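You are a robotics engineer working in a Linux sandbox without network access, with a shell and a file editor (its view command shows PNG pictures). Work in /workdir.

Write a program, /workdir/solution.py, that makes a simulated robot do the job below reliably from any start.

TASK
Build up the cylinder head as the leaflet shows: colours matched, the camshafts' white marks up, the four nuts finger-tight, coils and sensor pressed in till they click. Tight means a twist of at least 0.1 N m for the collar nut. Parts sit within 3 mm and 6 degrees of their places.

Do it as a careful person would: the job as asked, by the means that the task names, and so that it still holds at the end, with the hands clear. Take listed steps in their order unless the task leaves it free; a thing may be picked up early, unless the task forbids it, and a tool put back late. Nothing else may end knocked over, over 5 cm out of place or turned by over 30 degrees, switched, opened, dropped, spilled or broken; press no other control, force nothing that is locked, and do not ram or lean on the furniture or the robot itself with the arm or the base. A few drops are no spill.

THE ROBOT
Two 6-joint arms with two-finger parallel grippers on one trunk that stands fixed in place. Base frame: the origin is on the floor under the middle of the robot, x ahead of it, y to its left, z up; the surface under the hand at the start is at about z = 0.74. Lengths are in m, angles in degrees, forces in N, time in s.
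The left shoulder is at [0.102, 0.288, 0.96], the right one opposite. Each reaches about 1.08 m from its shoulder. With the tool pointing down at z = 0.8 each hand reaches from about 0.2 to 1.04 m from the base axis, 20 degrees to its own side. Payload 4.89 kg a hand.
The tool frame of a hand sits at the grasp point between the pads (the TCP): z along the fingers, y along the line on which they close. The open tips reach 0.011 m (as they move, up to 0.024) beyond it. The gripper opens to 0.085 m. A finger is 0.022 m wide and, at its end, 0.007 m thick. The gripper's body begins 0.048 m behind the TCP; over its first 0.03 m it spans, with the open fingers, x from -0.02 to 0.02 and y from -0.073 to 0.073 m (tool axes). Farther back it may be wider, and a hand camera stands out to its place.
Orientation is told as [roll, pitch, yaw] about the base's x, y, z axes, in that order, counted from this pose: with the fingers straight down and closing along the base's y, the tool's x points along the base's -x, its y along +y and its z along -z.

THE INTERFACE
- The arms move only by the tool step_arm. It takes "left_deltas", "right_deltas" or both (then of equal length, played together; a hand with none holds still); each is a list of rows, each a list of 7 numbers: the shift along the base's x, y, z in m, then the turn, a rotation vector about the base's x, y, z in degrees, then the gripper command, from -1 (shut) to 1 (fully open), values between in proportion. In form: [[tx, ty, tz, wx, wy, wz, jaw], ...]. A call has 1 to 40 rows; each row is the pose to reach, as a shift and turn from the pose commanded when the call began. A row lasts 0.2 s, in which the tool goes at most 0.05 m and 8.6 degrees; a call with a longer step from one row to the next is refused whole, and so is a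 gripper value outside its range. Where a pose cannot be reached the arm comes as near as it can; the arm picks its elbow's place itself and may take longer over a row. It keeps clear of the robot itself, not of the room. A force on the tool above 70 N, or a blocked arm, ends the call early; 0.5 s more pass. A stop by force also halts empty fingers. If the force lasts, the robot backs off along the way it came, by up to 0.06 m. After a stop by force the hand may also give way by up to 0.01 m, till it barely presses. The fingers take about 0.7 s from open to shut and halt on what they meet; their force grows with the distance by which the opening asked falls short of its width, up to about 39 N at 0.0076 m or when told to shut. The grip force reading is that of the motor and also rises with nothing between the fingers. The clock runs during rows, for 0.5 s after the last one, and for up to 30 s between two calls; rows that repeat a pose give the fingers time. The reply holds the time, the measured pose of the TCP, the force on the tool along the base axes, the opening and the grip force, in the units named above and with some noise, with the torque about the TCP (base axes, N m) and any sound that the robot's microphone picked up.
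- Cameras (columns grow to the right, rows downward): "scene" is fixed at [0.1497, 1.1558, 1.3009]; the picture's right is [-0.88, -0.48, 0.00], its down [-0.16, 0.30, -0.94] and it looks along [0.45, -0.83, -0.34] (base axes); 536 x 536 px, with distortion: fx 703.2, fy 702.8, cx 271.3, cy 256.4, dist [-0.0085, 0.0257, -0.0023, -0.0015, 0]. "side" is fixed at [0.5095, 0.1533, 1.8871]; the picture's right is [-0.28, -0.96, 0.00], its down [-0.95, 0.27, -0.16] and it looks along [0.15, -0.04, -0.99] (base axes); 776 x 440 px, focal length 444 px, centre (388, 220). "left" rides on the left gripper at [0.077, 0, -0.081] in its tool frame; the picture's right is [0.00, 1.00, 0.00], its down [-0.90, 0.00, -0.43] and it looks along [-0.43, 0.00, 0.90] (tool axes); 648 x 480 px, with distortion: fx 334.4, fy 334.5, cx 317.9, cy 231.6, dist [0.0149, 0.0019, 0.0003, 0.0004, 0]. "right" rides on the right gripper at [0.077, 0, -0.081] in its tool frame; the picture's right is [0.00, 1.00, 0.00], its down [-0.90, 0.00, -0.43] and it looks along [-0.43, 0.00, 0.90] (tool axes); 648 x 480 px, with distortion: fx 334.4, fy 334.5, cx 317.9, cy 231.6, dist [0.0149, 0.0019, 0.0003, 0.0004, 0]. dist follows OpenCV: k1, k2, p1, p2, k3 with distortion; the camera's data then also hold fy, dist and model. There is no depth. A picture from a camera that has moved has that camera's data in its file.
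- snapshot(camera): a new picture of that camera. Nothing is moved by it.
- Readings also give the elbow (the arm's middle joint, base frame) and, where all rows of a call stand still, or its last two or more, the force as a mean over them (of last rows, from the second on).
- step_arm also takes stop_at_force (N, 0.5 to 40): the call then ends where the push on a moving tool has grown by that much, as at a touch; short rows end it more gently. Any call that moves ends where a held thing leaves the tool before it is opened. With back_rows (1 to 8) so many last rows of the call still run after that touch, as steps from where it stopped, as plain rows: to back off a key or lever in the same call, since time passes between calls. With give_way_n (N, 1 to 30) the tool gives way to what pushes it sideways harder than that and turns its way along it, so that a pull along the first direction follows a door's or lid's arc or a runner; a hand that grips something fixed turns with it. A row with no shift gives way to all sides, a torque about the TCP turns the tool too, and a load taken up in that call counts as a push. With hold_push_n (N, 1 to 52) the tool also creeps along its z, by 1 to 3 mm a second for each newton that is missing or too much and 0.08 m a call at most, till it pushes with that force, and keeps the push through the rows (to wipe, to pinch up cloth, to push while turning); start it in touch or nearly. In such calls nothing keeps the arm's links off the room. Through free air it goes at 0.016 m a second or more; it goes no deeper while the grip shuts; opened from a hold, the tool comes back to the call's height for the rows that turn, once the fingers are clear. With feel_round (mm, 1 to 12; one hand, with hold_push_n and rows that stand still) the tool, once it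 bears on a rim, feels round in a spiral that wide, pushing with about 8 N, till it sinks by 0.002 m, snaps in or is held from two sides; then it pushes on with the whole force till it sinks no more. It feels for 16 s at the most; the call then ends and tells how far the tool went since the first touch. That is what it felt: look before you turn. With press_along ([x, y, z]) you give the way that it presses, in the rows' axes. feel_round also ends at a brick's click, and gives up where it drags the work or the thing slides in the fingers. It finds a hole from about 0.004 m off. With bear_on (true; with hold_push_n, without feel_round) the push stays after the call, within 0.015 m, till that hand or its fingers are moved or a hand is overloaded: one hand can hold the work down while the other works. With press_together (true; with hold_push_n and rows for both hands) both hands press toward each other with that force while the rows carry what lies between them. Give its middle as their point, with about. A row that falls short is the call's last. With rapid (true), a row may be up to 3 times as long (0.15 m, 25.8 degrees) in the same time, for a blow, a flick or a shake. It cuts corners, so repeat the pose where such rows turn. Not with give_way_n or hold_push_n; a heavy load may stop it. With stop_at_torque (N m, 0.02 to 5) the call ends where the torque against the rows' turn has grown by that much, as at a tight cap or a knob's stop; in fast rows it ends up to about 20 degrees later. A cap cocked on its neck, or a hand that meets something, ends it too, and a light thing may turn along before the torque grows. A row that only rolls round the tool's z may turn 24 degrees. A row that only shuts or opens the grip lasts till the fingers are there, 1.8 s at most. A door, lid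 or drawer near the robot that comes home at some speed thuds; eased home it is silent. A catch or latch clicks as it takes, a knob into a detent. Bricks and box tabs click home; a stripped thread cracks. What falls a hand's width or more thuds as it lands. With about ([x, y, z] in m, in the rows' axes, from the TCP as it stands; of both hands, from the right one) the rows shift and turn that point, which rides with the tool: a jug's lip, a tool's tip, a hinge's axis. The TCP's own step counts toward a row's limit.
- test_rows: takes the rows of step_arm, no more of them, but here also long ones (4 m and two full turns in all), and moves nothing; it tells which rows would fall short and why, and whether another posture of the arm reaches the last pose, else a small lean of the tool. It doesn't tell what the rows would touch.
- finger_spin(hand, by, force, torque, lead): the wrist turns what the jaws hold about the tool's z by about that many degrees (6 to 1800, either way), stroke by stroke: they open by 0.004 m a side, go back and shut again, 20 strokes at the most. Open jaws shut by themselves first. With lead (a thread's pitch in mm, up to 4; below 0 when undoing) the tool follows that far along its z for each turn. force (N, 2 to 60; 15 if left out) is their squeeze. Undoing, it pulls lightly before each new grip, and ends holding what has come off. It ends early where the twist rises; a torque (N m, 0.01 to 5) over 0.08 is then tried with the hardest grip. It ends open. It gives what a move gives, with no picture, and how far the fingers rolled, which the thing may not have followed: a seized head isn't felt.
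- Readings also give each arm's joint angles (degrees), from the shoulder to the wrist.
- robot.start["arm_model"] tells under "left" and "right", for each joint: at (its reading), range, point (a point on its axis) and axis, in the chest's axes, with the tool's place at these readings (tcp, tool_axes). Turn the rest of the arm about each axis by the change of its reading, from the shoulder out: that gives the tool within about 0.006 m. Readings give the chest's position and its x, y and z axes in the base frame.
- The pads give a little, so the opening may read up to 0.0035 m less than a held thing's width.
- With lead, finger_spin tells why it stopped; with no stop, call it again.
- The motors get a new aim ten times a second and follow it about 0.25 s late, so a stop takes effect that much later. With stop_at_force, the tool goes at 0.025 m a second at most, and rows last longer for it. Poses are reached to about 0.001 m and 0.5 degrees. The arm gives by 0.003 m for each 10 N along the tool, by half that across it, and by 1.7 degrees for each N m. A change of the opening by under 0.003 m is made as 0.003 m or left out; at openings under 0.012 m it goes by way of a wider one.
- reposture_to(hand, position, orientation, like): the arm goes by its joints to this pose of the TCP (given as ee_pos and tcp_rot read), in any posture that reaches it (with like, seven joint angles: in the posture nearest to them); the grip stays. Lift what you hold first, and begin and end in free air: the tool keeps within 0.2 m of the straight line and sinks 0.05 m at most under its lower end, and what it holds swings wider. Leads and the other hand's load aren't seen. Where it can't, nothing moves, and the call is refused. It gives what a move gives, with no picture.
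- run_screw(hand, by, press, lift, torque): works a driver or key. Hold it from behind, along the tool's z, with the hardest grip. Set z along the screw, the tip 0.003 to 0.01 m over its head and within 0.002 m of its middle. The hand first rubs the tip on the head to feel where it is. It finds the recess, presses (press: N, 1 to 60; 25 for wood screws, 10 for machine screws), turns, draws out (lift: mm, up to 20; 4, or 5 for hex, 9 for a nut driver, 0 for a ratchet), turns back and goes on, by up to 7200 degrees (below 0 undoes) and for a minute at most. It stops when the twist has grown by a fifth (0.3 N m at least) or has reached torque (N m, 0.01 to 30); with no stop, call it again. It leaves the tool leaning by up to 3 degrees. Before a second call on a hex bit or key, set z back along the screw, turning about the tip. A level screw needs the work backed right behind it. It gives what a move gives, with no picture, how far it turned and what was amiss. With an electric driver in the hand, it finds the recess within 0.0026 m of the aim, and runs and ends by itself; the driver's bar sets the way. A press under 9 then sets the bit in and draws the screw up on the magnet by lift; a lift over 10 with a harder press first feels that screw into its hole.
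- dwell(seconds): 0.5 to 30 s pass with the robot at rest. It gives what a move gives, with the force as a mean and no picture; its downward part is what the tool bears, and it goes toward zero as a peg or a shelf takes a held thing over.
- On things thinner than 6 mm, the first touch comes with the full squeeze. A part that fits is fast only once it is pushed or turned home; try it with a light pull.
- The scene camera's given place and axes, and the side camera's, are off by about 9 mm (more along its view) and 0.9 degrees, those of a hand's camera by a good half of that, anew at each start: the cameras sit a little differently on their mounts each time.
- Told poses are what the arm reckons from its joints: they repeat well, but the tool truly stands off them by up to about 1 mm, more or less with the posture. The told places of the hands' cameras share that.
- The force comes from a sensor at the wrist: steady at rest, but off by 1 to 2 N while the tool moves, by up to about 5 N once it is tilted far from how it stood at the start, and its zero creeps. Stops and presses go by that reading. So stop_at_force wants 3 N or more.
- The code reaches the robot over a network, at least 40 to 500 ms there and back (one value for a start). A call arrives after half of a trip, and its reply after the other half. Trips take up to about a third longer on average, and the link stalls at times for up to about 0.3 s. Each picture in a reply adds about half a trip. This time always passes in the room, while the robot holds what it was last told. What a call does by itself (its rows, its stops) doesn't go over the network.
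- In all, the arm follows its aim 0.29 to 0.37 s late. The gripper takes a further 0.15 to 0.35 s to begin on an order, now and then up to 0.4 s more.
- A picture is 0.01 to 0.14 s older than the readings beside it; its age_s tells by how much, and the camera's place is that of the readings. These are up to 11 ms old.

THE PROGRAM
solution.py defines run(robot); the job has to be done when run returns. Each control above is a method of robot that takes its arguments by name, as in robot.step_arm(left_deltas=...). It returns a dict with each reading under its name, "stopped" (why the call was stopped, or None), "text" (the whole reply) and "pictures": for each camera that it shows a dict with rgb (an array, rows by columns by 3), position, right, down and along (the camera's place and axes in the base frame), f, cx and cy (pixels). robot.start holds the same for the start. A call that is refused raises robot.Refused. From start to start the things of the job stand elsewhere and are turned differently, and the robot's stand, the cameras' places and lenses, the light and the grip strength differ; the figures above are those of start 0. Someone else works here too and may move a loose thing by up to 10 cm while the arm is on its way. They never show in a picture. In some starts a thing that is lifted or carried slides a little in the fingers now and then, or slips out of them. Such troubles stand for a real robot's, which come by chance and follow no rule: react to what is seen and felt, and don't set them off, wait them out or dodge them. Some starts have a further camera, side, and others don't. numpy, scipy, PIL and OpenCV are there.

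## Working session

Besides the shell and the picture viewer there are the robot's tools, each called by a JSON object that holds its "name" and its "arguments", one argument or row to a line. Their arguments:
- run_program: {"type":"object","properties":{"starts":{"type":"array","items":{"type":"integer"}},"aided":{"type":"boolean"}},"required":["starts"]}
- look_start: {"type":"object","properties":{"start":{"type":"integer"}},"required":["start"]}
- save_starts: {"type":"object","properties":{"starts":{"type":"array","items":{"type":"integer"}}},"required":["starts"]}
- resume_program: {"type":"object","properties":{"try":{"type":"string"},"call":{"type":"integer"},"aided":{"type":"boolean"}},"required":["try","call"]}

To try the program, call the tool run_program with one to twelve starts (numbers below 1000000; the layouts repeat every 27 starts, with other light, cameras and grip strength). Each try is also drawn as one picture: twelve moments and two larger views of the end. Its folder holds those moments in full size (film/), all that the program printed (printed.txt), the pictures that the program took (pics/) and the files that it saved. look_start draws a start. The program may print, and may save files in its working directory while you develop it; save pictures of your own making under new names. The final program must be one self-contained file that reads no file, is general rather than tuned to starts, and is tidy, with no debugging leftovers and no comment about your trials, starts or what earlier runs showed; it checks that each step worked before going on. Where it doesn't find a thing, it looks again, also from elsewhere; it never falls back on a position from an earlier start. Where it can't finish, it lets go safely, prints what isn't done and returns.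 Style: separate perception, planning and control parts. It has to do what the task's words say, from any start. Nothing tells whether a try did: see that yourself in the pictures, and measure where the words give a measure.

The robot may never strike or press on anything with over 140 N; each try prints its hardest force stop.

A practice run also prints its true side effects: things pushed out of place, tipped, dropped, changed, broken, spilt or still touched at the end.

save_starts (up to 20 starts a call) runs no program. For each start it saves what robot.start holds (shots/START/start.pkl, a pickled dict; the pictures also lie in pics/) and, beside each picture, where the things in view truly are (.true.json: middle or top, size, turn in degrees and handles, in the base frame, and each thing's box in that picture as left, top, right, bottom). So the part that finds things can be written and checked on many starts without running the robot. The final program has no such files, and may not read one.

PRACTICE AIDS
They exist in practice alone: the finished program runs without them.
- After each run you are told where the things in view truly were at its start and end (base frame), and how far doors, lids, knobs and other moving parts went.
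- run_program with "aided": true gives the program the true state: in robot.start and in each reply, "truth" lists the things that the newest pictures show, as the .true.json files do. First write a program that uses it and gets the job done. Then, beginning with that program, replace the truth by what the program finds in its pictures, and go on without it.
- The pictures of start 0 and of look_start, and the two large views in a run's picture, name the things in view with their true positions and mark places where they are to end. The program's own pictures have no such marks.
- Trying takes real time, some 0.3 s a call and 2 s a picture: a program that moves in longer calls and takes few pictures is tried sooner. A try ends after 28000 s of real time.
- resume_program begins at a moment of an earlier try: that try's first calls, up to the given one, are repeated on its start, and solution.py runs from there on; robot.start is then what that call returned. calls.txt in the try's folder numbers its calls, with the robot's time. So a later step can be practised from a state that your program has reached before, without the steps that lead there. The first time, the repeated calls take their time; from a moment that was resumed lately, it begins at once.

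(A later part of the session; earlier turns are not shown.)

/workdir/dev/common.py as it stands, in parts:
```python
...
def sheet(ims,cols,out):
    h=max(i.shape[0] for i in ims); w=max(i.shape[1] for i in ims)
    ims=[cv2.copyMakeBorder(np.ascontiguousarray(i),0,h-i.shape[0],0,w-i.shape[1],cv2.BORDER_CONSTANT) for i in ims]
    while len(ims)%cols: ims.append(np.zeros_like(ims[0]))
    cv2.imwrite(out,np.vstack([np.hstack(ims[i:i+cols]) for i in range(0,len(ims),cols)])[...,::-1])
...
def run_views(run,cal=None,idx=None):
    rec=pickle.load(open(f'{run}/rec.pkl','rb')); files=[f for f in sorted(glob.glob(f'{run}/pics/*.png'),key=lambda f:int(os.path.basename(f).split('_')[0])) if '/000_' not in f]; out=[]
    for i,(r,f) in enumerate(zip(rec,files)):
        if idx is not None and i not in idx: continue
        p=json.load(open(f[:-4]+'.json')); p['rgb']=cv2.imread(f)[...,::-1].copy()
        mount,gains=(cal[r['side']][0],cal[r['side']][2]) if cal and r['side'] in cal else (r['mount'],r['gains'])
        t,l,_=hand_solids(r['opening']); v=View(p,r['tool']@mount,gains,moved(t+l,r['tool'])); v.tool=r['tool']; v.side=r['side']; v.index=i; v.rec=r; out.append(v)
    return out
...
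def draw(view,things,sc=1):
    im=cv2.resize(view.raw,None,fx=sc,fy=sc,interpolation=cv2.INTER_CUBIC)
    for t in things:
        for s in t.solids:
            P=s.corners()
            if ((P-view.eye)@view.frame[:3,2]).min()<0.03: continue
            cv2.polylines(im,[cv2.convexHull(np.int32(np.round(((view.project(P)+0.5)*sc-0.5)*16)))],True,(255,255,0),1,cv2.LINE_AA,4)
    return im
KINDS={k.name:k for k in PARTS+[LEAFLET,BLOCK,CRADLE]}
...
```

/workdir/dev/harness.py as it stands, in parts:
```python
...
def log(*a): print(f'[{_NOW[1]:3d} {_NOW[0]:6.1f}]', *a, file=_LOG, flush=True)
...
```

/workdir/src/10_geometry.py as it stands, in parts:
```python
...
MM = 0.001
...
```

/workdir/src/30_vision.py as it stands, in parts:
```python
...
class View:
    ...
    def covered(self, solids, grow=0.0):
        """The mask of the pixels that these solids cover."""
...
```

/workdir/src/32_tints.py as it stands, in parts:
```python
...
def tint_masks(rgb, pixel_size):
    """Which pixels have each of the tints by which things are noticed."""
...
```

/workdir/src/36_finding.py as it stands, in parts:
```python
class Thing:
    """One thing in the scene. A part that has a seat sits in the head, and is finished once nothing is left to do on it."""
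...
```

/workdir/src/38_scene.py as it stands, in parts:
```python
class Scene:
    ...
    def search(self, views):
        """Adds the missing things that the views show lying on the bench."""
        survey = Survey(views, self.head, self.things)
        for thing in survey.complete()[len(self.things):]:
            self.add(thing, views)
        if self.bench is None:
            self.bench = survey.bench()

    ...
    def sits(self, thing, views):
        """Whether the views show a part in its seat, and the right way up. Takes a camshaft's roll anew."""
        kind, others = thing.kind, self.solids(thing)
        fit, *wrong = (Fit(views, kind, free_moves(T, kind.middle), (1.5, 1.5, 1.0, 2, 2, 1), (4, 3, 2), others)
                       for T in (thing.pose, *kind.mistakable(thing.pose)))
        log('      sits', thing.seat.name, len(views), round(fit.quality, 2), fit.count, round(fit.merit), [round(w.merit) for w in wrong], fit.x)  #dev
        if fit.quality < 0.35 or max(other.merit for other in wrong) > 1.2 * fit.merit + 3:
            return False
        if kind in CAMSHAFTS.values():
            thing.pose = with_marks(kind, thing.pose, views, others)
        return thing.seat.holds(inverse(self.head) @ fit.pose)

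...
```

```bash
cd /workdir && cat > /tmp/t1.py <<'E'
exec(open('dev/common.py').read())
run='runs/015_start1'
ims=[]
for i in (18,24):
    v=run_views(run,idx=[i])[0]
    things=[Thing(KINDS[k],T) for k,T,s in v.rec['things']]
    bare=tint_masks(v.rgb,1.0)['bench']
    im=draw(v,things)
    for t in things:
        m=v.covered(t.solids,-2*MM)&~v.covered(v.screens,MM)
        if m.sum()>60 and bare[m].mean()>0.3: print(i,t.kind.name,t.middle,m.sum(),bare[m].mean()); im[m]=(255,0,255)
    ims.append(im)
sheet(ims,2,'pics/a.png')
E
python3 /tmp/t1.py
```

```text
18 blue tappet [0.65 0.2  0.75] 470 1.0
18 red tappet [0.61 0.11 0.75] 1072 0.34328358208955223
18 blue tappet [0.55 0.18 0.75] 1468 0.6975476839237057
18 sensor [ 0.67 -0.22  0.75] 303 0.5181518151815182
24 bridge [ 0.59 -0.28  0.75] 551 1.0
24 bridge [ 0.79 -0.19  0.75] 197 1.0
24 red tappet [0.61 0.11 0.75] 774 0.41214470284237725
24 blue tappet [0.55 0.18 0.75] 80 1.0
```

View /workdir/pics/a.png

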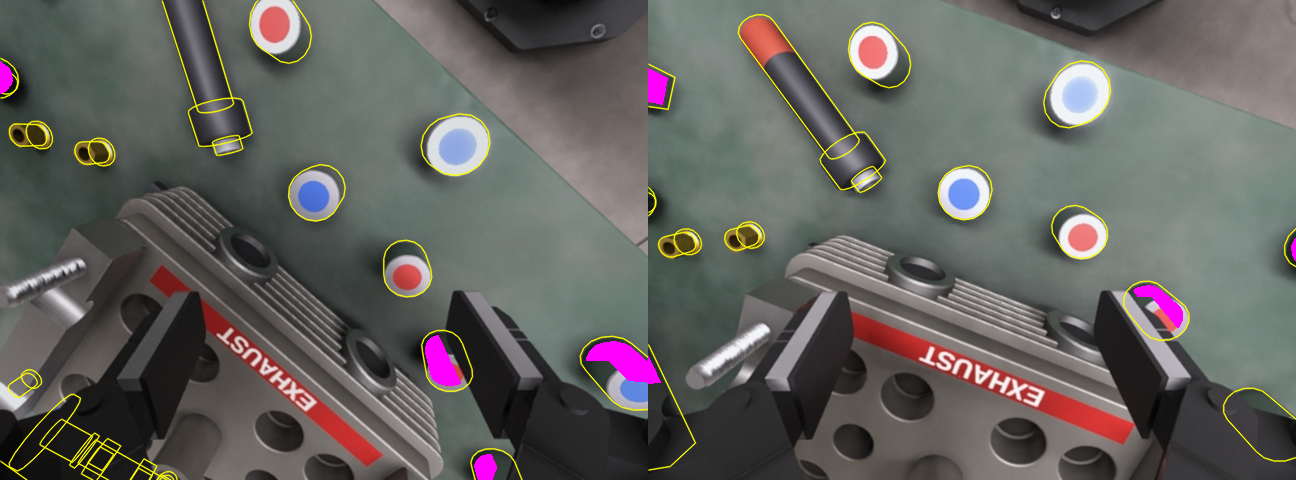

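```bash
cd /workdir && cat > dev/sum.py <<'E'
# usage: sum.py [-v] RUN... : the troubles of runs, compactly
import sys,glob,re
verbose='-v' in sys.argv; args=[a for a in sys.argv[1:] if a!='-v']
for run in sorted(sum((glob.glob(f'runs/{a}*') for a in args),[]),key=lambda r:(r[5:8],int(r.split('start')[1]))):
    L=open(run+'/log.txt').read().split('\n'); print('=====',run[5:],'layout',int(run.split('start')[1])%27)
    seat=''; shown=''; out=[]; last=None
    for l in L:
        m=re.search(r'STATE before (.*) call',l)
        if m: seat=m.group(1)
        c=re.match(r'\[ *(\d+) ',l); c=c.group(1) if c else ''; t=l[l.find(']')+1:].strip()
        t=re.sub(r'\s+',' ',re.sub(r'(\d{2,})\.\d+',r'\1',t)).replace('[ ','[').replace(' ]',']')
        if t.startswith('. '):
            if not re.search(r'left the|slip|thud|REFUSED|fell|crack|force on|blocked|stops so far.*stopped in row \d+ \(\w+ hand\): (?!the push|the held)',l) or 'snap' in l: continue
            t=re.sub(r'; the commanded.*','',t[t.find(' w '):])[:130]
        elif not re.search(r'TROUBLE|DROP|MISSED|SLID|FOUND|CANDID|GAVE|TRUE UP|FELT|Error|Trouble|real time|found|spun|final False|ODD|DRAG',l): continue
        if not verbose and re.search('CANDID|not where it had|DROPPED|ODD',t): continue
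        if seat!=shown: out.append('\n #'+seat+':'); shown=seat
        for k in ('blue ','red ','tappet ','camshaft ','bridge ','coil ','sensor '): t=t.replace(k,'') if k in seat+' ' and not t.startswith('FOUND') else t
        out.append(f' <{c}> '+t[:130].replace('the twist at the wrist rose to the torque asked for','twist'))
    print(''.join(out))
E
python3 dev/sum.py 015_start1 | sed -n '/#nut 3/,$p' | cut -c1-1500;  python3 dev/sum.py 015_start2 | sed '/#nut 3/,$d' | cut -c1-1100
```

```text
 #nut 3: <1078> == nut 3 right cost 7.2 final False lean 52 27 to [0.37 0.21 0.91] <1087> FORCED DROP nut at height 37 <1112> FOUND nut [645 -141 745] [0.98 -0.04 0.18] None <1117> == nut 3 left cost 7.8 final False lean 5 57 to [0.57 0. 0.82] <1126>  w 16 51 stopped in row 12 (left hand): the force on the tool changed by as much as was asked <1142> FOUND nut [613 234 747] [-0. 0.02 1.] None <1157>  w 14 51 stopped in row 5 (right hand): the force on the tool changed by as much as was asked
 #nut 4: <1165> == nut 4 left cost 8.2 final False lean 13 55 to [0.42 0. 0.91] <1174> FORCED DROP nut at height 12 <1195> FOUND nut [613 259 747] [1. -0.01 -0.09] None <1199> == nut 4 left cost 8.0 final False lean 15 55 to [0.42 0. 0.91] <1208>  w 15 50 stopped in row 10 (left hand): the force on the tool changed by as much as was asked <1222> FOUND nut [610. 213 747] [-0.01 0.01 1.] None <1236>  w 12 50 stopped in row 5 (left hand): the force on the tool changed by as much as was asked
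 #sensor: <1243> == right cost 1.2 final False lean 1 0 to [1. 0. 0.] <1252> FORCED DROP at height 12 <1263> FOUND sensor [593 61 752] [1. -0. 0.02] None <1275>  w 23 50 stopped in row 14 (right hand): the force on the tool changed by as much as was asked <1284>  w 0.0 41 stopped in row 8 (right hand): the force on the tool changed by as much as was asked
 #coil 1: <1289> == 1 right cost 1.9 final False lean 3 3 to [1. 0. 0.06] <1298> FORCED DROP at height 11 <1309> FOUND coil [600 -188 753] [1. -0. 0.06] None <1323>  w 29 50 stopped in row 18 (right hand): the force on the tool changed by as much as was asked <1332>  w 0.0 40 stopped in row 8 (right hand): the force on the tool changed by as much as was asked
 #coil 2: <1336> == 2 right cost 2.4 final False lean 26 28 to [1. 0. 0.06] <1345> FORCED DROP at height 11 <1356> FOUND coil [611 -231 754] [1. 0. 0.06] None <1365> SLID [2.08 0.05 2.22] [0.1 -0.69 -0.08] 0.72 108 51 <1367>  w 29 51 stopped in row 18 (right hand): the force on the tool changed by as much as was asked <1376>  w 0.0 41 stopped in row 8 (right hand): the force on the tool changed by as much as was asked <1385> real time 3665 cpu 818
===== 015_start2 layout 2
 <58> found all head [764 -24 806] [array([-0.15, 0.35, 0.3]), array([0.15, -0.35, -0.3])]
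 #blue tappet 1: <70> FORCED DROP at height 77 <81> FOUND blue tappet [723 16 818] [0. 0. 1.] None <96>  w 27 41 stopped in row 11 (left hand): the force on the tool changed by as much as was asked
 #blue tappet 2: <112> FOUND bridge [613 -90 750] [0.01 0. 1.] None <126> FORCED DROP at height 59 <138> FOUND blue tappet [631 -41 754] [1. 0.01 0.02] None <154>  w 27 41 stopped in row 11 (left hand): the force on the tool changed by as much as was asked
 #blue tappet 3: <162> == 3 left cost 15 final False lean 34 60 to [0. 0. 1.] <176> FOUND blue tappet [595 47 754] [0.99 0.12 0.01] None <180> == 3 left cost 5.9 final False lean 56 36 to [0. 0. 1.] <189> FORCED DROP at height 12 <200> FOUND blue tappet [649 128 752] [-0.01 0.01 1.] None <213> FOUND red tappet [599 286 751] [0.03 0. 1.] None <222> SLID [1.42 -0. -2.04] [-0.3 -3.29 -0.01] 0.75 46 23 <224>  w 27 40 stopped in row 11 (left hand): the force on the tool changed by as much as was asked
 #blue tappet 4: <229> == 4 left cost 2.6 final False lean 24 24 to [0. 0. 1.] <238> FORCED DROP at height 32 <249> FOUND blue tappet [951 130 752] [0.02 0.01 1.] None
 #red tappet 1: <274>  w 24 41 stopped in row 11 (left hand): the force on the tool changed by as much as was asked
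 #red tappet 2: <288> FORCED DROP at height 76 <301> FOUND red tappet [631 47 752] [0.03 0.01 1.] None <315>  w 24 40 stopped in row 11 (left hand): the force on the tool changed by as much as was asked
 #red tappet 3: <329> FORCED DROP at height 11 <340> FOUND red tappet [662 81 752] [-0.02 -0.04 1.] None <351>  w 24 40 stopped in row 11 (left hand): the force on the tool changed by as much as was asked
 #red tappet 4: <411> FOUND red tappet [605 372 752] [0.01 -0.01 1.] None <411> TROUBLE a had to be looked for <422> FORCED DROP at height 53 <433> FOUND red tappet [639 3.44 752] [-0.01 -0. 1.] None <448> FOUND red tappet [639 3.66 752] [0.01 0. 1.] None <458> SLID [0.62 -0.02 -0.94] [-0.16 0.95 0.] 0.8 45 25 <460>  w 24 40 stopped in row 11 (left hand): the force on the tool changed by as much as was asked
 #blue camshaft: <482> FORCED DROP at height 119 <496> FOUND blue camshaft [968 107 759] [0.3 0.95 0.09] None <500> == left cost 9.5 final False lean 36 50 to [-0.17 -0.98 0.08] <509>  w 18 40 stopped in row 3 (left hand): the force on the tool changed by as much as was asked <525> FOUND blue camshaft [596 239 759] [0.34 0.94 0.09] None <530> == left cost 4.5 final False lean 37 34 to [1. 0. 0.08] <540>  w 18 40 stopped in row 7 (left hand): the force on the tool changed by as much as was asked
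 #red camshaft: <573> FORCED DROP at height 99 <584> FOUND red camshaft [759 169 801] [0.84 -0.18 0.51] None <591>  w 34 0.1 stopped in row 11 (left hand): the force on the tool changed by as much as was asked <591> MISSED stopped in row 11 (left hand): the force on the tool changed by as much as was asked; the commanded pose now lies on the ro <603> FOUND red camshaft [760 169 801] [0.86 -0.12 0.5] None <610>  w 34 0.0 stopped in row 12 (left hand): the force on the tool changed by as much as was asked <610> MISSED stopped in row 12 (left hand): the force on the tool changed by as much as was asked; the commanded pose now lies on the ro <622> FOUND red camshaft [759 167 802] [0.85 -0.14 0.5] None <631>  w 34 0.0 stopped in row 11 (right hand): the force on the tool changed by as much as was asked <631> MISSED stopped in row 11 (right hand): the force on the tool changed by as much as was asked; the commanded pose now lies on the r <644> FOUND red camshaft [760 166 801] [0.86 -0.11 0.5] None <658>  w 18 41 stopped in row 9 (right hand): the force on the tool changed by as much as was
 #bridge 1: <673> FORCED DROP at height 115 <686> FOUND bridge [639 -67 749] [1. 0. -0.02] None <697>  w 19 40 stopped in row 19 (right hand): the force on the tool changed by as much as was asked
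 #bridge 2: <704> == 2 right cost 9.7 final False lean 40 50 to [0. 1. 0.] <713> FORCED DROP at height 14 <724> FOUND bridge [643 -35 750] [1. -0. -0.04] None <729> == 2 left cost 9.4 final False lean 23 20 to [-1. -0. 0.] <738>  w 19 41 stopped in row 8 (left hand): the force on the tool changed by as much as was asked <744> == 2 left cost 9.3 final False lean 41 50 to [0. 1. 0.] <753>  w 19 40 stopped in row 7 (left hand): the force on the tool changed by as much as was asked <759> == 2 left cost 6.1 final False lean 54 36 to [0. 0. 1.] <768>  w 19 40 stopped in row 8 (left hand): the force on the tool changed by as much as was asked <782>  w 19 40 stopped in row 19 (left hand): the force on the tool changed by as much as was asked
 #nut 1: <801> FORCED DROP nut at height 17 <812> FOUND nut [890 -173 747] [-0.01 0.02 1.] None <823>  w 12 41 stopped in row 6 (right hand): the force on the tool changed by as much as was asked <826> spun 2160 twist 2267
 #nut 2: <839> FORCED DROP nut at height 110 <852> FOUND nut [644 45 747] [0. 0. -1.] None <866>  w 12 40 stopped in row 5 (right hand): the force on the tool changed by as much as was asked
```

```bash
cd /workdir && python3 dev/sum.py 015_start3 | cut -c1-700 | head -40;  python3 dev/sum.py 015_start5 | cut -c1-800 | head -40
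```

```text
===== 015_start3 layout 3
 <42> found all head [765 -125 805] [array([-0.01, 0.18, -0.66]), array([0.01, -0.18, 0.66])]
 #blue tappet 1: <57>  w 27 45 stopped in row 11 (right hand): the force on the tool changed by as much as was asked
 #blue tappet 2: <71>  w 27 45 stopped in row 11 (right hand): the force on the tool changed by as much as was asked
 #blue tappet 3: <83> SLID [2.72 -0.14 -3.71] [0.33 0.98 -0.] 0.75 45 22 <88>  w 28 45 stopped in row 4 (right hand): the force on the tool changed by as much as was asked <89> FELT ROUND [-1.95 -4.3 10] [0.9 0.1 1.4] <92> SLID [-0.62 0.01 -0.6] [0.51 -10 0.04] 0.72 49 23 <96>  w 28 45 stopped in row 5 (right hand): the force on the tool changed by as much as was asked <97> FELT ROUND [-1.1 -2.07 3.94] [2.3 -1.7 4.8]
 #blue tappet 4: <112>  w 28 45 stopped in row 11 (left hand): the force on the tool changed by as much as was asked
 #red tappet 1: <128> FOUND red tappet [639 30 751] [-0. -0.01 1.] None <141> FOUND red tappet [639 30 751] [0.01 -0. 1.] None <154> FOUND red tappet [639 30 751] [-0.01 -0.01 1.] None <167> FOUND red tappet [639 30 751] [-0.01 -0.02 1.] None <180> FOUND red tappet [639 30 751] [-0.01 -0.02 1.] None <193> FOUND red tappet [639 29 751] [0. -0.01 1.] None <206> FOUND red tappet [639 30 751] [0. -0.01 1.] None <219> FOUND red tappet [639 30 751] [0.01 0. 1.] None <232> FOUND red tappet [639 29 751] [0.01 -0.01 1.] None <245> FOUND red tappet [639 30 751] [0. -0.01 1.] None <258> FOUND red tappet [639 30 751] [-0. -0.01 1.] None <271> FOUND red tappet [639 30 751] [0.01 0. 1.] None <284> FOUND r
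 #red tappet 2: <310> FOUND red tappet [639 30 751] [-0. -0.02 1.] None <323> FOUND red tappet [639 30 751] [0.02 0. 1.] None <336> FOUND red tappet [639 30 751] [0.01 0. 1.] None <349> FOUND red tappet [640 30 751] [0.01 -0.01 1.] None <362> FOUND red tappet [640 30 751] [0.02 0.01 1.] None <375> FOUND red tappet [639 30 751] [-0.01 -0.02 1.] None <388> FOUND red tappet [639 30 751] [-0.01 -0.02 1.] None <401> FOUND red tappet [639 30 751] [-0.01 -0. 1.] None <414> FOUND red tappet [639 30 751] [0.01 -0.01 1.] None <427> FOUND red tappet [639 30 751] [-0. -0.01 1.] None <440> FOUND red tappet [640 30 751] [0.03 -0. 1.] None <453> FOUND red tappet [639 30 751] [-0.01 -0. 1.] None <466> FOUND
 #red tappet 3: <492> FOUND red tappet [639 30 751] [-0.01 -0. 1.] None <505> FOUND red tappet [639 30 751] [0. -0. 1.] None <518> FOUND red tappet [639 30 751] [0. -0.02 1.] None <531> FOUND red tappet [639 30 751] [-0. -0.01 1.] None <544> FOUND red tappet [639 30 751] [-0. -0.01 1.] None <557> FOUND red tappet [640 30 751] [0.02 0.01 1.] None <570> FOUND red tappet [639 30 751] [-0. -0. 1.] None <583> FOUND red tappet [639 30 751] [0. -0.01 1.] None <596> FOUND red tappet [639 30 751] [-0.01 -0.01 1.] None <609> FOUND red tappet [639 30 751] [-0.01 -0.02 1.] None <622> FOUND red tappet [640 30 751] [0.01 -0. 1.] None <635> FOUND red tappet [639 30 751] [-0. -0.02 1.] None <648> FOUND red 
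 #red tappet 4: <674> FOUND red tappet [639 30 751] [-0.01 -0.01 1.] None <687> FOUND red tappet [639 30 751] [-0. -0.02 1.] None <700> FOUND red tappet [639 30 751] [-0.01 -0.02 1.] None <713> FOUND red tappet [640 30 751] [0.01 0. 1.] None <726> FOUND red tappet [640 30 751] [0.01 -0. 1.] None <739> FOUND red tappet [640 30 751] [0.02 0.01 1.] None <752> FOUND red tappet [639 30 751] [-0.01 -0.01 1.] None <765> FOUND red tappet [639 30 751] [-0. -0.02 1.] None <778> FOUND red tappet [639 30 751] [0. -0.01 1.] None <791> FOUND red tappet [639 30 751] [-0.01 -0.02 1.] None <804> FOUND red tappet [639 30 751] [-0. -0.01 1.] None <817> FOUND red tappet [639 30 751] [-0.01 -0. 1.] None <830> FO
 #red tappet 1: <859> FOUND red tappet [639 30 751] [0. -0.01 1.] None <872> FOUND red tappet [639 30 751] [0. -0.02 1.] None <885> FOUND red tappet [639 30 751] [0.01 -0.01 1.] None <898> FOUND red tappet [640 30 751] [0.01 0.01 1.] None <911> FOUND red tappet [639 30 751] [0.02 0. 1.] None <924> FOUND red tappet [639 30 751] [0.01 -0. 1.] None <937> FOUND red tappet [639 30 751] [0.01 0.01 1.] None <950> FOUND red tappet [639 30 751] [0.01 -0.01 1.] None <963> FOUND red tappet [639 30 751] [-0. -0. 1.] None <976> FOUND red tappet [639 30 751] [-0. -0.01 1.] None <989> FOUND red tappet [639 30 751] [0.01 0. 1.] None <1002> FOUND red tappet [640 30 751] [0.02 0. 1.] None <1015> FOUND red tap
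 #red tappet 2: <1041> FOUND red tappet [639 30 751] [-0. -0.01 1.] None <1054> FOUND red tappet [639 30 751] [-0.01 -0.01 1.] None <1067> FOUND red tappet [639 30 751] [-0.01 -0. 1.] None <1080> FOUND red tappet [639 30 751] [-0.01 -0.03 1.] None <1093> FOUND red tappet [639 30 751] [-0. -0.01 1.] None <1106> FOUND red tappet [639 30 751] [-0.01 -0.02 1.] None <1119> FOUND red tappet [639 30 751] [-0.01 -0.01 1.] None <1132> FOUND red tappet [639 30 751] [-0. -0. 1.] None <1145> FOUND red tappet [639 30 751] [0. -0.01 1.] None <1158> FOUND red tappet [639 30 751] [0. -0.02 1.] None <1171> FOUND red tappet [639 30 751] [-0. -0.01 1.] None <1184> FOUND red tappet [639 30 751] [0.01 0. 1.] Non
 #red tappet 3: <1223> FOUND red tappet [640 30 751] [0.02 -0.01 1.] None <1236> FOUND red tappet [639 30 751] [-0.01 -0.01 1.] None <1249> FOUND red tappet [639 30 751] [-0. -0.01 1.] None <1262> FOUND red tappet [639 30 751] [-0.01 -0.02 1.] None <1275> FOUND red tappet [639 30 751] [0. -0.01 1.] None <1288> FOUND red tappet [639 30 751] [0. -0.01 1.] None <1301> FOUND red tappet [639 30 751] [0. -0.01 1.] None <1314> FOUND red tappet [639 30 751] [0.01 0. 1.] None <1327> FOUND red tappet [640 30 751] [0.01 0.01 1.] None <1340> FOUND red tappet [639 30 751] [-0.01 -0.01 1.] None <1353> FOUND red tappet [639 30 751] [-0. -0. 1.] None <1366> FOUND red tappet [639 30 751] [0. -0.01 1.] None <
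 #red tappet 4: <1405> FOUND red tappet [639 30 751] [-0. -0.02 1.] None <1418> FOUND red tappet [639 30 751] [-0.01 -0.01 1.] None <1431> FOUND red tappet [639 30 751] [-0. -0.01 1.] None <1444> FOUND red tappet [639 30 751] [-0.01 -0.01 1.] None <1457> FOUND red tappet [640 30 751] [0.02 -0. 1.] None <1470> FOUND red tappet [639 30 751] [0. -0.01 1.] None <1483> FOUND red tappet [640 30 751] [0.02 0. 1.] None <1496> FOUND red tappet [640 30 751] [0.02 0. 1.] None <1509> FOUND red tappet [640 30 751] [0.01 -0. 1.] None <1522> FOUND red tappet [640 30 751] [0.02 -0.01 1.] None <1535> FOUND red tappet [639 30 751] [-0. -0.01 1.] None <1548> FOUND red tappet [639 30 751] [-0. -0. 1.] None <156
 #red tappet 1: <1590> FOUND red tappet [639 30 751] [-0. -0.02 1.] None <1603> FOUND red tappet [640. 30 751] [0.01 -0. 1.] None <1616> FOUND red tappet [639 30 751] [-0. -0.01 1.] None <1629> FOUND red tappet [639 30 751] [-0. -0.01 1.] None <1642> FOUND red tappet [639 30 751] [-0. -0.01 1.] None <1655> FOUND red tappet [639 30 751] [0. -0.01 1.] None <1668> FOUND red tappet [639 30 751] [-0.01 -0.01 1.] None <1681> FOUND red tappet [639 30 751] [0.01 0. 1.] None <1694> FOUND red tappet [639 30 751] [-0. -0.01 1.] None <1707> FOUND red tappet [639 30 751] [-0. -0.01 1.] None <1720> FOUND red tappet [639 30 751] [-0.01 -0.01 1.] None <1733> FOUND red tappet [639 30 751] [0. -0.01 1.] None 
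 #red tappet 2: <1772> FOUND red tappet [639 30 751] [-0.01 -0.01 1.] None <1785> FOUND red tappet [639 30 751] [-0.01 -0.02 1.] None <1798> FOUND red tappet [639 30 751] [0.01 0. 1.] None <1811> FOUND red tappet [639 30 751] [-0. -0.01 1.] None <1824> FOUND red tappet [639 30 751] [-0.01 -0.01 1.] None <1837> FOUND red tappet [639 30 751] [-0.02 -0.01 1.] None <1850> FOUND red tappet [639 30 751] [-0. -0.01 1.] None <1863> FOUND red tappet [639 30 751] [-0.01 -0.01 1.] None <1876> FOUND red tappet [640 30 751] [0.01 -0. 1.] None <1889> FOUND red tappet [639 30 751] [-0.01 -0.01 1.] None <1902> FOUND red tappet [639 30 751] [0.01 -0. 1.] None <1915> FOUND red tappet [639 30 751] [-0. -0.01 1
 #red tappet 3: <1954> FOUND red tappet [639 30 751] [-0.01 -0.01 1.] None <1967> FOUND red tappet [639 30 751] [-0.01 -0.02 1.] None <1980> FOUND red tappet [639 30 751] [0. -0.02 1.] None <1993> FOUND red tappet [639 30 751] [-0. -0.02 1.] None <2006> FOUND red tappet [639 30 751] [0. -0.02 1.] None <2019> FOUND red tappet [639 30 751] [-0.01 0. 1.] None <2032> FOUND red tappet [639 30 751] [-0.01 -0.01 1.] None <2045> FOUND red tappet [639 30 751] [-0. -0.01 1.] None <2058> FOUND red tappet [639 30 751] [0.01 -0.02 1.] None <2071> FOUND red tappet [639 30 751] [-0.01 -0.02 1.] None <2084> FOUND red tappet [639 30 751] [-0.01 -0.02 1.] None <2097> FOUND red tappet [639 30 751] [0.01 -0.02 
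 #red tappet 4: <2136> FOUND red tappet [639 30 751] [-0.01 -0.01 1.] None <2149> FOUND red tappet [639 30 751] [0.01 -0. 1.] None <2162> FOUND red tappet [640 30 751] [0.01 0. 1.] None <2175> FOUND red tappet [639 30 751] [-0.01 -0.01 1.] None <2188> FOUND red tappet [639 30 751] [-0. -0.02 1.] None <2201> FOUND red tappet [639 30 751] [-0. -0.01 1.] None <2214> FOUND red tappet [639 30 751] [-0.01 -0. 1.] None <2227> FOUND red tappet [639 30 751] [0.01 -0.01 1.] None <2240> FOUND red tappet [639 30 751] [-0.01 -0.02 1.] None <2253> FOUND red tappet [639 30 751] [-0.01 -0.02 1.] None <2266> FOUND red tappet [640 30 751] [0.01 -0. 1.] None <2279> FOUND red tappet [639 30 751] [-0.02 -0. 1.] 
 #blue camshaft: <2314> == left cost 0.7 final False lean 1 5 to [1. 0. 0.08] <2323> FORCED DROP at height 22 <2334> FOUND blue camshaft [715 132 759] [0.7 0.71 0.08] None <2339> == left cost 4.7 final False lean 14 19 to [0.64 0.76 0.08] <2349>  w 18 46 stopped in row 7 (left hand): the force on the tool changed by as much as was asked <2355> == left cost 2.3 final False lean 29 17 to [1. 0. 0.08] <2364>  w 18 45 stopped in row 7 (left hand): the force on the tool changed by as much as was asked <2381>  w 18 45 stopped in row 9 (right hand): the force on the tool changed by as much as was asked
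 #red camshaft: <2398> FORCED DROP at height 105 <2410> FOUND red camshaft [724 48 793] [-0.9 -0.05 0.44] None <2414> == left cost 7.6 final False lean 48 35 to [-0.17 -0.98 0.08] <2423>  w 18 45 stopped in row 7 (left hand): the force on the tool changed by as much as was asked <2429> == left cost 8.8 final False lean 27 50 to [-0.17 -0.98 0.08] <2438>  w 18 45 stopped in row 7 (left hand): the force on the tool changed by as much as was asked <2454> FOUND red camshaft [702 144 758] [0.29 -0.95 0.08] None <2458> == left cost 4.9 final False lean 25 21 to [0.9 -0.42 0.08] <2467>  w 18 46 stopped in row 8 (left hand): the force on the tool changed by as much as was asked <2473> == right cost 
 #bridge 1: <2540> FORCED DROP at height 114 <2553> FOUND bridge [886 -80 748] [-0.01 -0. 1.] None <2567>  w 20 45 stopped in row 19 (right hand): the force on the tool changed by as much as was asked
 #bridge 2: <2572> == 2 right cost 5.2 final False lean 15 12 to [0. 0. 1.] <2579> SLID [-6.04 0.32 4.27] [0.55 0.03 1.11] 0.73 74 36 <2583>  w 20 45 stopped in row 10 (right hand): the force on the tool changed by as much as was asked <2589> TROUBLE a has moved <2598>  w 27 0.0 heard: thud <2600> FORCED DROP at height 129 <2611> FOUND bridge [770 -291 749] [-1. 0. -0.01] None <2615> == 2 right cost 7.8 final False lean 50 40 to [0. -1. 0.] <2622> SLID [4.58 0.03 8.23] [-0.06 12 0.29] 0.73 32 15 <2624> SLID [1.03 -0.04 5.91] [-0.21 0.95 0.06] 0.83 31 18 <2628>  w 20 45 stopped in row 12 (right hand): the force on the tool changed by as much as was asked <2634> == 2 right cost 4.8 final False
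 #red camshaft: <3091> TROUBLE a can't be taken <3095> TROUBLE a can't be taken <3099> TROUBLE a can't be taken <3103> TROUBLE a can't be taken <3107> TROUBLE a can't be taken <3111> TROUBLE a can't be taken <3115> TROUBLE a can't be taken <3119> TROUBLE a can't be taken <3123> TROUBLE a can't be taken <3127> TROUBLE a can't be taken <3131> TROUBLE a can't be taken <3135> TROUBLE a can't be taken <3139> TROUBLE a can't be taken <3143> TROUBLE a can't be taken <3143> GAVE UP the could not be fitted: a can't be taken
 #bridge 2: <3164> FOUND bridge [709 -124 812] [0.94 0. 0.33] None <3164> TROUBLE a had to be looked for <3179> FOUND red tappet [639 30 751] [-0.01 -0.01 1.] None <3194> FOUND red tappet [639 30 751] [-0.01 -0. 1.] None <3209> FOUND red tappet [639 30 751] [0.01 -0.01 1.] None <3224> FOUND red tappet [639 30 751] [0.01 0. 1.] None <3318> FOUND bridge [804 -428 780] [0.99 0. 0.15] None <3417> TROUBLE a can't be found <3487> FOUND bridge [762 -236 756] [-0.99 0. 0.17] None <3487> TROUBLE a had to be looked for <3546> FOUND bridge [745 -686 754] [0.99 -0. -0.17] None <3550> TROUBLE a can't be taken <3639> FOUND bridge [697 -127 795] [-0.2 0.05 0.98] None <3642> == 2 right cost 13 final False l
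 #red camshaft: <3777> FOUND red tappet [638 -167 751] [-0. -0. 1.] None <3782> TROUBLE a can't be taken <3786> TROUBLE a can't be taken <3790> TROUBLE a can't be taken <3794> TROUBLE a can't be taken <3798> TROUBLE a can't be taken <3802> TROUBLE a can't be taken <3806> TROUBLE a can't be taken <3810> TROUBLE a can't be taken <3814> TROUBLE a can't be taken <3818> TROUBLE a can't be taken <3822> TROUBLE a can't be taken <3826> TROUBLE a can't be taken <3830> TROUBLE a can't be taken <3830> GAVE UP the could not be fitted: a can't be taken
 #bridge 2: <3888> FOUND bridge [531 -404 727] [-0.95 -0.02 -0.3] None <3892> TROUBLE a can't be taken <3896> TROUBLE a can't be taken <3900> TROUBLE a can't be taken <3904> TROUBLE a can't be taken <3908> TROUBLE a can't be taken <3912> TROUBLE a can't be taken <3916> TROUBLE a can't be taken <3920> TROUBLE a can't be taken <3924> TROUBLE a can't be taken <3928> TROUBLE a can't be taken <3932> TROUBLE a can't be taken <3936> TROUBLE a can't be taken <3940> TROUBLE a can't be taken <3940> GAVE UP the 2 could not be fitted: a can't be taken
 #red camshaft: <3961> FOUND red tappet [638 -167 751] [0. -0.01 1.] None <3966> TROUBLE a can't be taken <3970> TROUBLE a can't be taken <3999> FOUND bridge [697 -135 815] [-0.97 0. 0.23] None <4003> TROUBLE a can't be taken <4008> TROUBLE a can't be taken <4012> TROUBLE a can't be taken <4016> TROUBLE a can't be taken <4020> TROUBLE a can't be taken <4024> TROUBLE a can't be taken <4028> TROUBLE a can't be taken <4032> TROUBLE a can't be taken <4036> TROUBLE a can't be taken <4040> TROUBLE a can't be taken <4040> GAVE UP the could not be fitted: a can't be taken
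 #nut 1: <4052> FORCED DROP nut at height 118 <4079> FOUND nut [884 126 742] [-0.97 0.07 0.23] None <4094>  w 14 45 stopped in row 4 (right hand): the force on the tool changed by as much as was asked <4097> spun 2329 twist 2195
 #nut 2: <4110> FORCED DROP nut at height 64 <4121> FOUND nut [633 -62 746] [0. 0.01 1.] None <4135>  w 12 46 stopped in row 5 (right hand): the force on the tool changed by as much as was asked
 #nut 3: <4149> FORCED DROP nut at height 11 <4160> FOUND nut [782 -361 746] [0.01 -0. 1.] None <4171>  w 12 45 stopped in row 5 (right hand): the force on the tool changed by as much as was asked
< truncated lines 31-38 >
...t be taken <5236> FOUND nut [1020 -207 767] [0.91 -0.02 0.41] None <5267> FOUND nut [1011 -220 773] [-0.89 0.03 -0.45] None <5271> == nut 4 right cost 11 final False lean 40 55 to [0.42 0. 0.91] <5300> FOUND nut [1068 -175 837] [0.64 -0.06 0.77] None <5302> == nut 4 right cost 9.5 final False lean 41 55 to [0.42 0. 0.91] <5319> FOUND nut [1099 -139 858] [0.91 -0.01 -0.41] None <5323> TROUBLE a nut can't be taken <5327> TROUBLE a nut can't be taken <5331> TROUBLE a nut can't be taken <5335> TROUBLE a nut can't be taken <5339> TROUBLE a nut can't be taken <5343> TROU
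===== 015_start5 layout 5
 <46> found all head [715 -25. 805] [array([0.1 , -0.06, 0.02]), array([-0.1 , 0.06, -0.02])]
 #blue tappet 1: <58>  w 27 49 stopped in row 11 (right hand): the force on the tool changed by as much as was asked
 #blue tappet 2: <72> FORCED DROP at height 90 <84> FOUND blue tappet [726 -67 818] [0. -0. 1.] None <99> FOUND blue tappet [964 143 751] [-0.03 0. 1.] None <114> FOUND blue tappet [964 143 751] [0.02 -0.01 1.] None <126>  w 27 50 stopped in row 11 (right hand): the force on the tool changed by as much as was asked
 #blue tappet 3: <141>  w 27 50 stopped in row 11 (left hand): the force on the tool changed by as much as was asked
 #blue tappet 4: <154> SLID [1.1 0.01 -1.82] [0.37 -2.86 0.01] 0.75 47 24 <156>  w 28 50 stopped in row 11 (right hand): the force on the tool changed by as much as was asked
 #red tappet 1: <171> FORCED DROP at height 87 <184> FOUND red tappet [777 26 817] [-0.01 0. 1.] None <198> FOUND red tappet [545 71 752] [-0. 0.03 1.] None <212> FOUND red tappet [545 71 751] [0. 0.01 1.] None <227> FOUND red tappet [545 71 751] [0. 0.01 1.] None <240>  w 24 49 stopped in row 11 (right hand): the force on the tool changed by as much as was asked
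 #red tappet 2: <257>  w 24 49 stopped in row 11 (right hand): the force on the tool changed by as much as was asked
 #red tappet 3: <274>  w 24 50 stopped in row 11 (right hand): the force on the tool changed by as much as was asked
 #red tappet 4: <286> SLID [0.9 -0.01 -0.89] [-0.39 2.08 0.01] 0.75 45 23 <288>  w 24 49 stopped in row 6 (right hand): the force on the tool changed by as much as was asked <289> FELT ROUND [-0.29 -0.78 1.11] [0.1 0.7 1.5]
 #blue camshaft: <310> FORCED DROP at height 59 <321> FOUND blue camshaft [856 127 758] [0.79 -0.6 0.08] None <348> FOUND blue camshaft [856 127 758] [0.8 -0.59 0.08] None <352> TROUBLE a can't be taken <356> TROUBLE a can't be taken <370> FOUND blue camshaft [856 127 758] [0.8 -0.59 0.08] None <374> TROUBLE a can't be taken <378> TROUBLE a can't be taken <382> TROUBLE a can't be taken <396> FOUND blue camshaft [856 127 758] [0.81 -0.59 0.08] None <400> TROUBLE a can't be taken <404> TROUBLE a can't be taken <418> FOUND blue camshaft [856 127 758] [0.81 -0.59 0.08] None <422> TROUBLE a can't be taken <426> TROUBLE a can't be taken <426> GAVE UP the could not be fitted: a can't be taken
 #red camshaft: <440> FORCED DROP at height 94 <452> FOUND red camshaft [584 2.89 764] [0.99 -0.08 0.15] None <467>  w 18 49 stopped in row 9 (right hand): the force on the tool changed by as much as was asked
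 #bridge 1: <481> FORCED DROP at height 124 <494> FOUND bridge [586 31 785] [0.09 -0.49 0.87] None <507>  w 20 49 stopped in row 17 (right hand): the force on the tool changed by as much as was asked <508> FELT ROUND [1.13 -0.07 5.3] [-0.9 0.5 0.] <516>  w 20 50 stopped in row 16 (right hand): the force on the tool changed by as much as was asked <517> FELT ROUND [-0.31 -0.25 5.85] [8.2 5.8 7.4] <522>  w 20 49 stopped in row 5 (right hand): the force on the tool changed by as much as was asked <523> FELT ROUND [-0.62 -0.21 5.71] [0.7 1.4 0.2] <524> TROUBLE the 1 does not go in <529>  w 20 49 stopped in row 6 (right hand): the force on the tool changed by as much as was asked <543>  w 20 49 stopped in row 16 (left hand): the force on the tool changed by as much as was asked <544> FELT ROUND
 #bridge 2: <595> FORCED DROP at height 43 <606> FOUND bridge [658 -396 749] [1. 0. -0.] None <610> == 2 right cost 11 final False lean 41 50 to [0. -1. 0.] <620>  w 20 49 stopped in row 8 (right hand): the force on the tool changed by as much as was asked <628> == 2 left cost 6.0 final False lean 54 36 to [0. 0. 1.] <637>  w 20 50 stopped in row 7 (left hand): the force on the tool changed by as much as was asked <654>  w 20 49 stopped in row 19 (right hand): the force on the tool changed by as much as was asked <678> FOUND bridge [715 65 844] [0.02 -0.07 -1.] None
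 #blue camshaft: <682> TROUBLE a can't be taken <686> TROUBLE a can't be taken <690> TROUBLE a can't be taken <704> FOUND blue camshaft [856 127 758] [0.81 -0.59 0.08] None <708> TROUBLE a can't be taken <712> TROUBLE a can't be taken <726> FOUND blue camshaft [856 127 758] [0.81 -0.59 0.08] None <730> TROUBLE a can't be taken <734> TROUBLE a can't be taken <738> TROUBLE a can't be taken <752> FOUND blue camshaft [856 127 758] [0.8 -0.59 0.08] None <756> TROUBLE a can't be taken <760> TROUBLE a can't be taken <774> FOUND blue camshaft [856 127 758] [0.8 -0.59 0.08] None
 #red camshaft: <778> TRUE UP 6.892820293007366
 #bridge 1: <796> == 1 left cost 9.2 final False lean 46 40 to [0. -1. 0.] <810> FOUND bridge [715 65 844] [-0.02 -0.07 -1.] None <815> == 1 left cost 9.2 final False lean 46 40 to [0. -1. 0.] <829> FOUND bridge [715 65 844] [-0.02 -0.07 -1.] None <834> == 1 left cost 9.2 final False lean 46 40 to [0. -1. 0.] <848> FOUND bridge [715 65 844] [-0.02 -0.07 -1.] None <853> == 1 left cost 9.2 final False lean 46 40 to [0. -1. 0.] <867> FOUND bridge [715 65. 844] [-0.01 -0.07 -1.] None <872> == 1 left cost 9.2 final False lean 46 40 to [0. -1. 0.] <878>  w 20 49 stops so far: 1, the hardest at 70 N | stopped in row 2 (left hand): the force on the tool passed its limit at 70 N (the  <881> FORCED DROP at height 95 <892> FOUND bridge [715 64 845] [-0.03 -0.07 -1.] None <897> == 1 left cost 9.2 fina
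 #blue camshaft: <1072> TROUBLE a can't be taken <1076> TROUBLE a can't be taken <1090> FOUND blue camshaft [856 127 758] [0.81 -0.59 0.08] None <1094> TROUBLE a can't be taken <1098> TROUBLE a can't be taken <1112> FOUND blue camshaft [856 127 758] [0.8 -0.59 0.08] None <1116> TROUBLE a can't be taken <1120> TROUBLE a can't be taken <1134> FOUND blue camshaft [856 127 758] [0.81 -0.59 0.08] None <1138> TROUBLE a can't be taken <1142> TROUBLE a can't be taken <1146> TROUBLE a can't be taken <1150> TROUBLE a can't be taken <1154> TROUBLE a can't be taken <1154> GAVE UP the could not be fitted: a can't be taken
 #bridge 1: <1158> == 1 left cost 9.2 final False lean 46 40 to [0. -1. 0.] <1172> FOUND bridge [715 64 844] [-0.01 -0.07 -1.] None <1177> == 1 left cost 9.2 final False lean 46 40 to [0. -1. 0.] <1191> FOUND bridge [715 65 845] [-0.02 -0.07 -1.] None <1196> == 1 left cost 9.2 final False lean 46 40 to [0. -1. 0.] <1210> FOUND bridge [715 65 844] [-0.01 -0.07 -1.] None <1215> == 1 left cost 9.2 final False lean 46 40 to [0. -1. 0.] <1229> FOUND bridge [715 65 844] [-0.01 -0.07 -1.] None <1234> == 1 left cost 9.2 final False lean 46 40 to [0. -1. 0.] <1248> FOUND bridge [715 64 844] [-0.01 -0.07 -1.] None <1253> == 1 left cost 9.2 final False lean 46 40 to [0. -1. 0.] <1267> FOUND bridge [715 65 844] [-0.02 -0.07 -1.] None <1272> == 1 left cost 9.2 final False lean 46 40 to [0. -1. 0.] <128
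 #blue camshaft: <1428> TROUBLE a can't be taken <1432> TROUBLE a can't be taken <1436> TROUBLE a can't be taken <1440> TROUBLE a can't be taken <1444> TROUBLE a can't be taken <1458> FOUND blue camshaft [856 127 758] [0.81 -0.59 0.08] None <1462> TROUBLE a can't be taken <1466> TROUBLE a can't be taken <1480> FOUND blue camshaft [856 127 758] [0.81 -0.59 0.08] None <1484> TROUBLE a can't be taken <1488> TROUBLE a can't be taken <1502> FOUND blue camshaft [856 127 758] [0.8 -0.59 0.08] None <1506> TROUBLE a can't be taken <1510> TROUBLE a can't be taken <1510> GAVE UP the could not be fitted: a can't be taken
 #nut 1: <1522> FORCED DROP nut at height 129 <1537> FOUND nut [852 130 776] [-0.95 0.01 -0.31] None <1551>  w 14 50 stops so far: 1, the hardest at 70 N | stopped in row 5 (right hand): the force on the tool changed by as much as was ask <1552>  w 14 49 the right tool went since the first touch: [0.0001, 0.0, -0.0001] | stops so far: 1, the hardest at 70 N | stopped in row <1552> FELT ROUND [-0.31 -0.41 8.74] [-0.6 -0.6 2.1] <1560>  w 14 49 stops so far: 1, the hardest at 70 N | stopped in row 3 (right hand): the force on the tool changed by as much as was ask <1562> spun 1801 twist 2432 <1578> FOUND nut [774 64 857] [0.03 -0.01 1.] nut 1
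 #nut 2: <1597> FORCED DROP nut at height 11 <1608> FOUND nut [591 -150 746] [-0.02 0.01 1.] None <1622>  w 12 49 stops so far: 1, the hardest at 70 N | stopped in row 3 (right hand): the force on the tool changed by as much as was ask <1623> FELT ROUND [1.48 -3.9 10] [4. 1.4 5.6] <1630>  w 12 50 stops so far: 1, the hardest at 70 N | stopped in row 4 (right hand): the force on the tool changed by as much as was ask <1631> FELT ROUND [-3.1 0.07 11.] [1.8 -4.3 9.4] <1634> SLID [-0.65 0.03 0.66] [0.01 5.03 -0.02] 1.0 33 25 <1639>  w 12 49 stops so far: 1, the hardest at 70 N | stopped in row 3 (right hand): the force on the tool changed by as much as was ask <1640> FELT ROUND [-3.59 0.42 10] [2. -3.5 7.4] <1641> TROUBLE the nut 2 does not go in <1646>  w 12 49 stops so far: 1, the hardest at
 #nut 3: <2087> FORCED DROP nut at height 11 <2098> FOUND nut [627 -212 747] [-0.03 0.02 1.] None <2112>  w 12 50 stops so far: 1, the hardest at 70 N | stopped in row 5 (right hand): the force on the tool changed by as much as was ask
 #nut 4: <2126> FORCED DROP nut at height 51 <2139> FOUND nut [629 -196 747] [-0.02 0.01 1.] None <2152>  w 12 49 stops so far: 1, the hardest at 70 N | stopped in row 5 (right hand): the force on the tool changed by as much as was ask
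 #sensor: <2157> == right cost 2.9 final False lean 13 12 to [1. 0. 0.] <2166> FORCED DROP at height 75 <2179> FOUND sensor [677 -180 751] [-1. -0. -0.01] None <2181> == right cost 4.9 final False lean 19 12 to [1. 0. 0.] <2191>  w 23 49 stops so far: 1, the hardest at 70 N | stopped in row 8 (right hand): the force on the tool changed by as much as was ask <2209>  w 23 49 stops so far: 1, the hardest at 70 N | stopped in row 14 (left hand): the force on the tool changed by as much as was ask <2218>  w 0.0 36 stops so far: 1, the hardest at 70 N | stopped in row 9 (left hand): the force on the tool changed by as much as was ask
 #coil 1: <2234> FORCED DROP at height 77 <2300> TROUBLE a can't be found <2311> SLID [-0.65 0.15 1.09] [-0.68 -6.61 0.29] 0.76 108 55 <2315>  w 29 50 stops so far: 1, the hardest at 70 N | stopped in row 18 (left hand): the force on the tool changed by as much as was ask <2324>  w 0.0 40 stops so far: 1, the hardest at 70 N | stopped in row 8 (left hand): the force on the tool changed by as much as was ask
 #coil 2: <2370> FOUND coil [813 -20 753] [1. 0. 0.06] None <2370> TROUBLE a had to be looked for <2372> TROUBLE a can't be taken <2374> TROUBLE a can't be taken <2376> TROUBLE a can't be taken <2378> TROUBLE a can't be taken <2380> TROUBLE a can't be taken <2382> TROUBLE a can't be taken <2384> TROUBLE a can't be taken <2386> TROUBLE a can't be taken <2388> TROUBLE a can't be taken <2390> TROUBLE a can't be taken <2392> TROUBLE a can't be taken <2394> TROUBLE a can't be taken <2396> TROUBLE a can't be taken <2396> GAVE UP the 2 could not be fitted: a can't be taken
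 #blue camshaft: <2417> FOUND blue camshaft [855 133. 758] [0.75 -0.66 0.08] None <2431> FOUND blue camshaft [855 133 758] [0.75 -0.66 0.08] None <2435> TROUBLE a can't be taken <2439> TROUBLE a can't be taken <2443> TROUBLE a can't be taken <2447> TROUBLE a can't be taken <2451> TROUBLE a can't be taken <2455> TROUBLE a can't be taken <2459> TROUBLE a can't be taken <2463> TROUBLE a can't be taken <2467> TROUBLE a can't be taken <2471> TROUBLE a can't be taken <2475> TROUBLE a can't be taken <2479> TROUBLE a can't be taken <2479> GAVE UP the could not be fitted: a can't be taken
 #red camshaft: <2483> TRUE UP 6.627458529702802
 #nut 2: <2501> TROUBLE a nut can't be taken <2590> TROUBLE a nut can't be found <2651> FOUND nut [868 139 737] [0.97 -0.02 -0.24] None <2651> TROUBLE a nut had to be looked for <2657> TROUBLE a nut can't be taken <2661> TROUBLE a nut can't be taken <2665> TROUBLE a nut can't be taken <2669> TROUBLE a nut can't be taken <2673> TROUBLE a nut can't be taken <2677> TROUBLE a nut can't be taken <2681> TROUBLE a nut can't be taken <2685> TROUBLE a nut can't be taken <2689> TROUBLE a nut can't be taken <2693> TROUBLE a nut can't be taken <2697> TROUBLE a nut can't be taken <2697> GAVE UP the nut 2 could not be fitted: a nut can't be taken
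 #coil 2: <2699> TROUBLE a can't be taken <2701> TROUBLE a can't be taken <2703> TROUBLE a can't be taken <2705> TROUBLE a can't be taken <2707> TROUBLE a can't be taken <2709> TROUBLE a can't be taken <2711> TROUBLE a can't be taken <2713> TROUBLE a can't be taken <2715> TROUBLE a can't be taken <2717> TROUBLE a can't be taken <2719> TROUBLE a can't be taken <2721> TROUBLE a can't be taken <2723> TROUBLE a can't be taken <2725> TROUBLE a can't be taken <2725> GAVE UP the 2 could not be fitted: a can't be taken
 #blue camshaft: <2733> TROUBLE a can't be taken <2737> TROUBLE a can't be taken <2741> TROUBLE a can't be taken <2745> TROUBLE a can't be taken <2749> TROUBLE a can't be taken <2753> TROUBLE a can't be taken <2757> TROUBLE a can't be taken <2761> TROUBLE a can't be taken <2765> TROUBLE a can't be taken <2769> TROUBLE a can't be taken <2773> TROUBLE a can't be taken <2777> TROUBLE a can't be taken <2781> TROUBLE a can't be taken <2785> TROUBLE a can't be taken <2785> GAVE UP the could not be fitted: a can't be taken
 #red camshaft: <2789> TRUE UP 4.889929629642546
 #nut 2: <2808> TROUBLE a nut can't be taken <2812> TROUBLE a nut can't be taken <2816> TROUBLE a nut can't be taken <2820> TROUBLE a nut can't be taken <2824> TROUBLE a nut can't be taken <2828> TROUBLE a nut can't be taken <2832> TROUBLE a nut can't be taken <2836> TROUBLE a nut can't be taken <2840> TROUBLE a nut can't be taken <2844> TROUBLE a nut can't be taken <2848> TROUBLE a nut can't be taken <2852> TROUBLE a nut can't be taken <2870> FOUND nut [868 142 736] [0.94 0. -0.34] None <2904> FOUND nut [868 137 737] [0.96 0.05 -0.27] None
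 #coil 2: <2906> TROUBLE a can't be taken <2908> TROUBLE a can't be taken <2910> TROUBLE a can't be taken <2912> TROUBLE a can't be taken <2914> TROUBLE a can't be taken <2916> TROUBLE a can't be taken <2918> TROUBLE a can't be taken <2920> TROUBLE a can't be taken <2922> TROUBLE a can't be taken <2924> TROUBLE a can't be taken <2926> TROUBLE a can't be taken <2928> TROUBLE a can't be taken <2930> TROUBLE a can't be taken <2932> TROUBLE a can't be taken <2932> GAVE UP the 2 could not be fitted: a can't be taken <2937> real time 11823 cpu 3495
```

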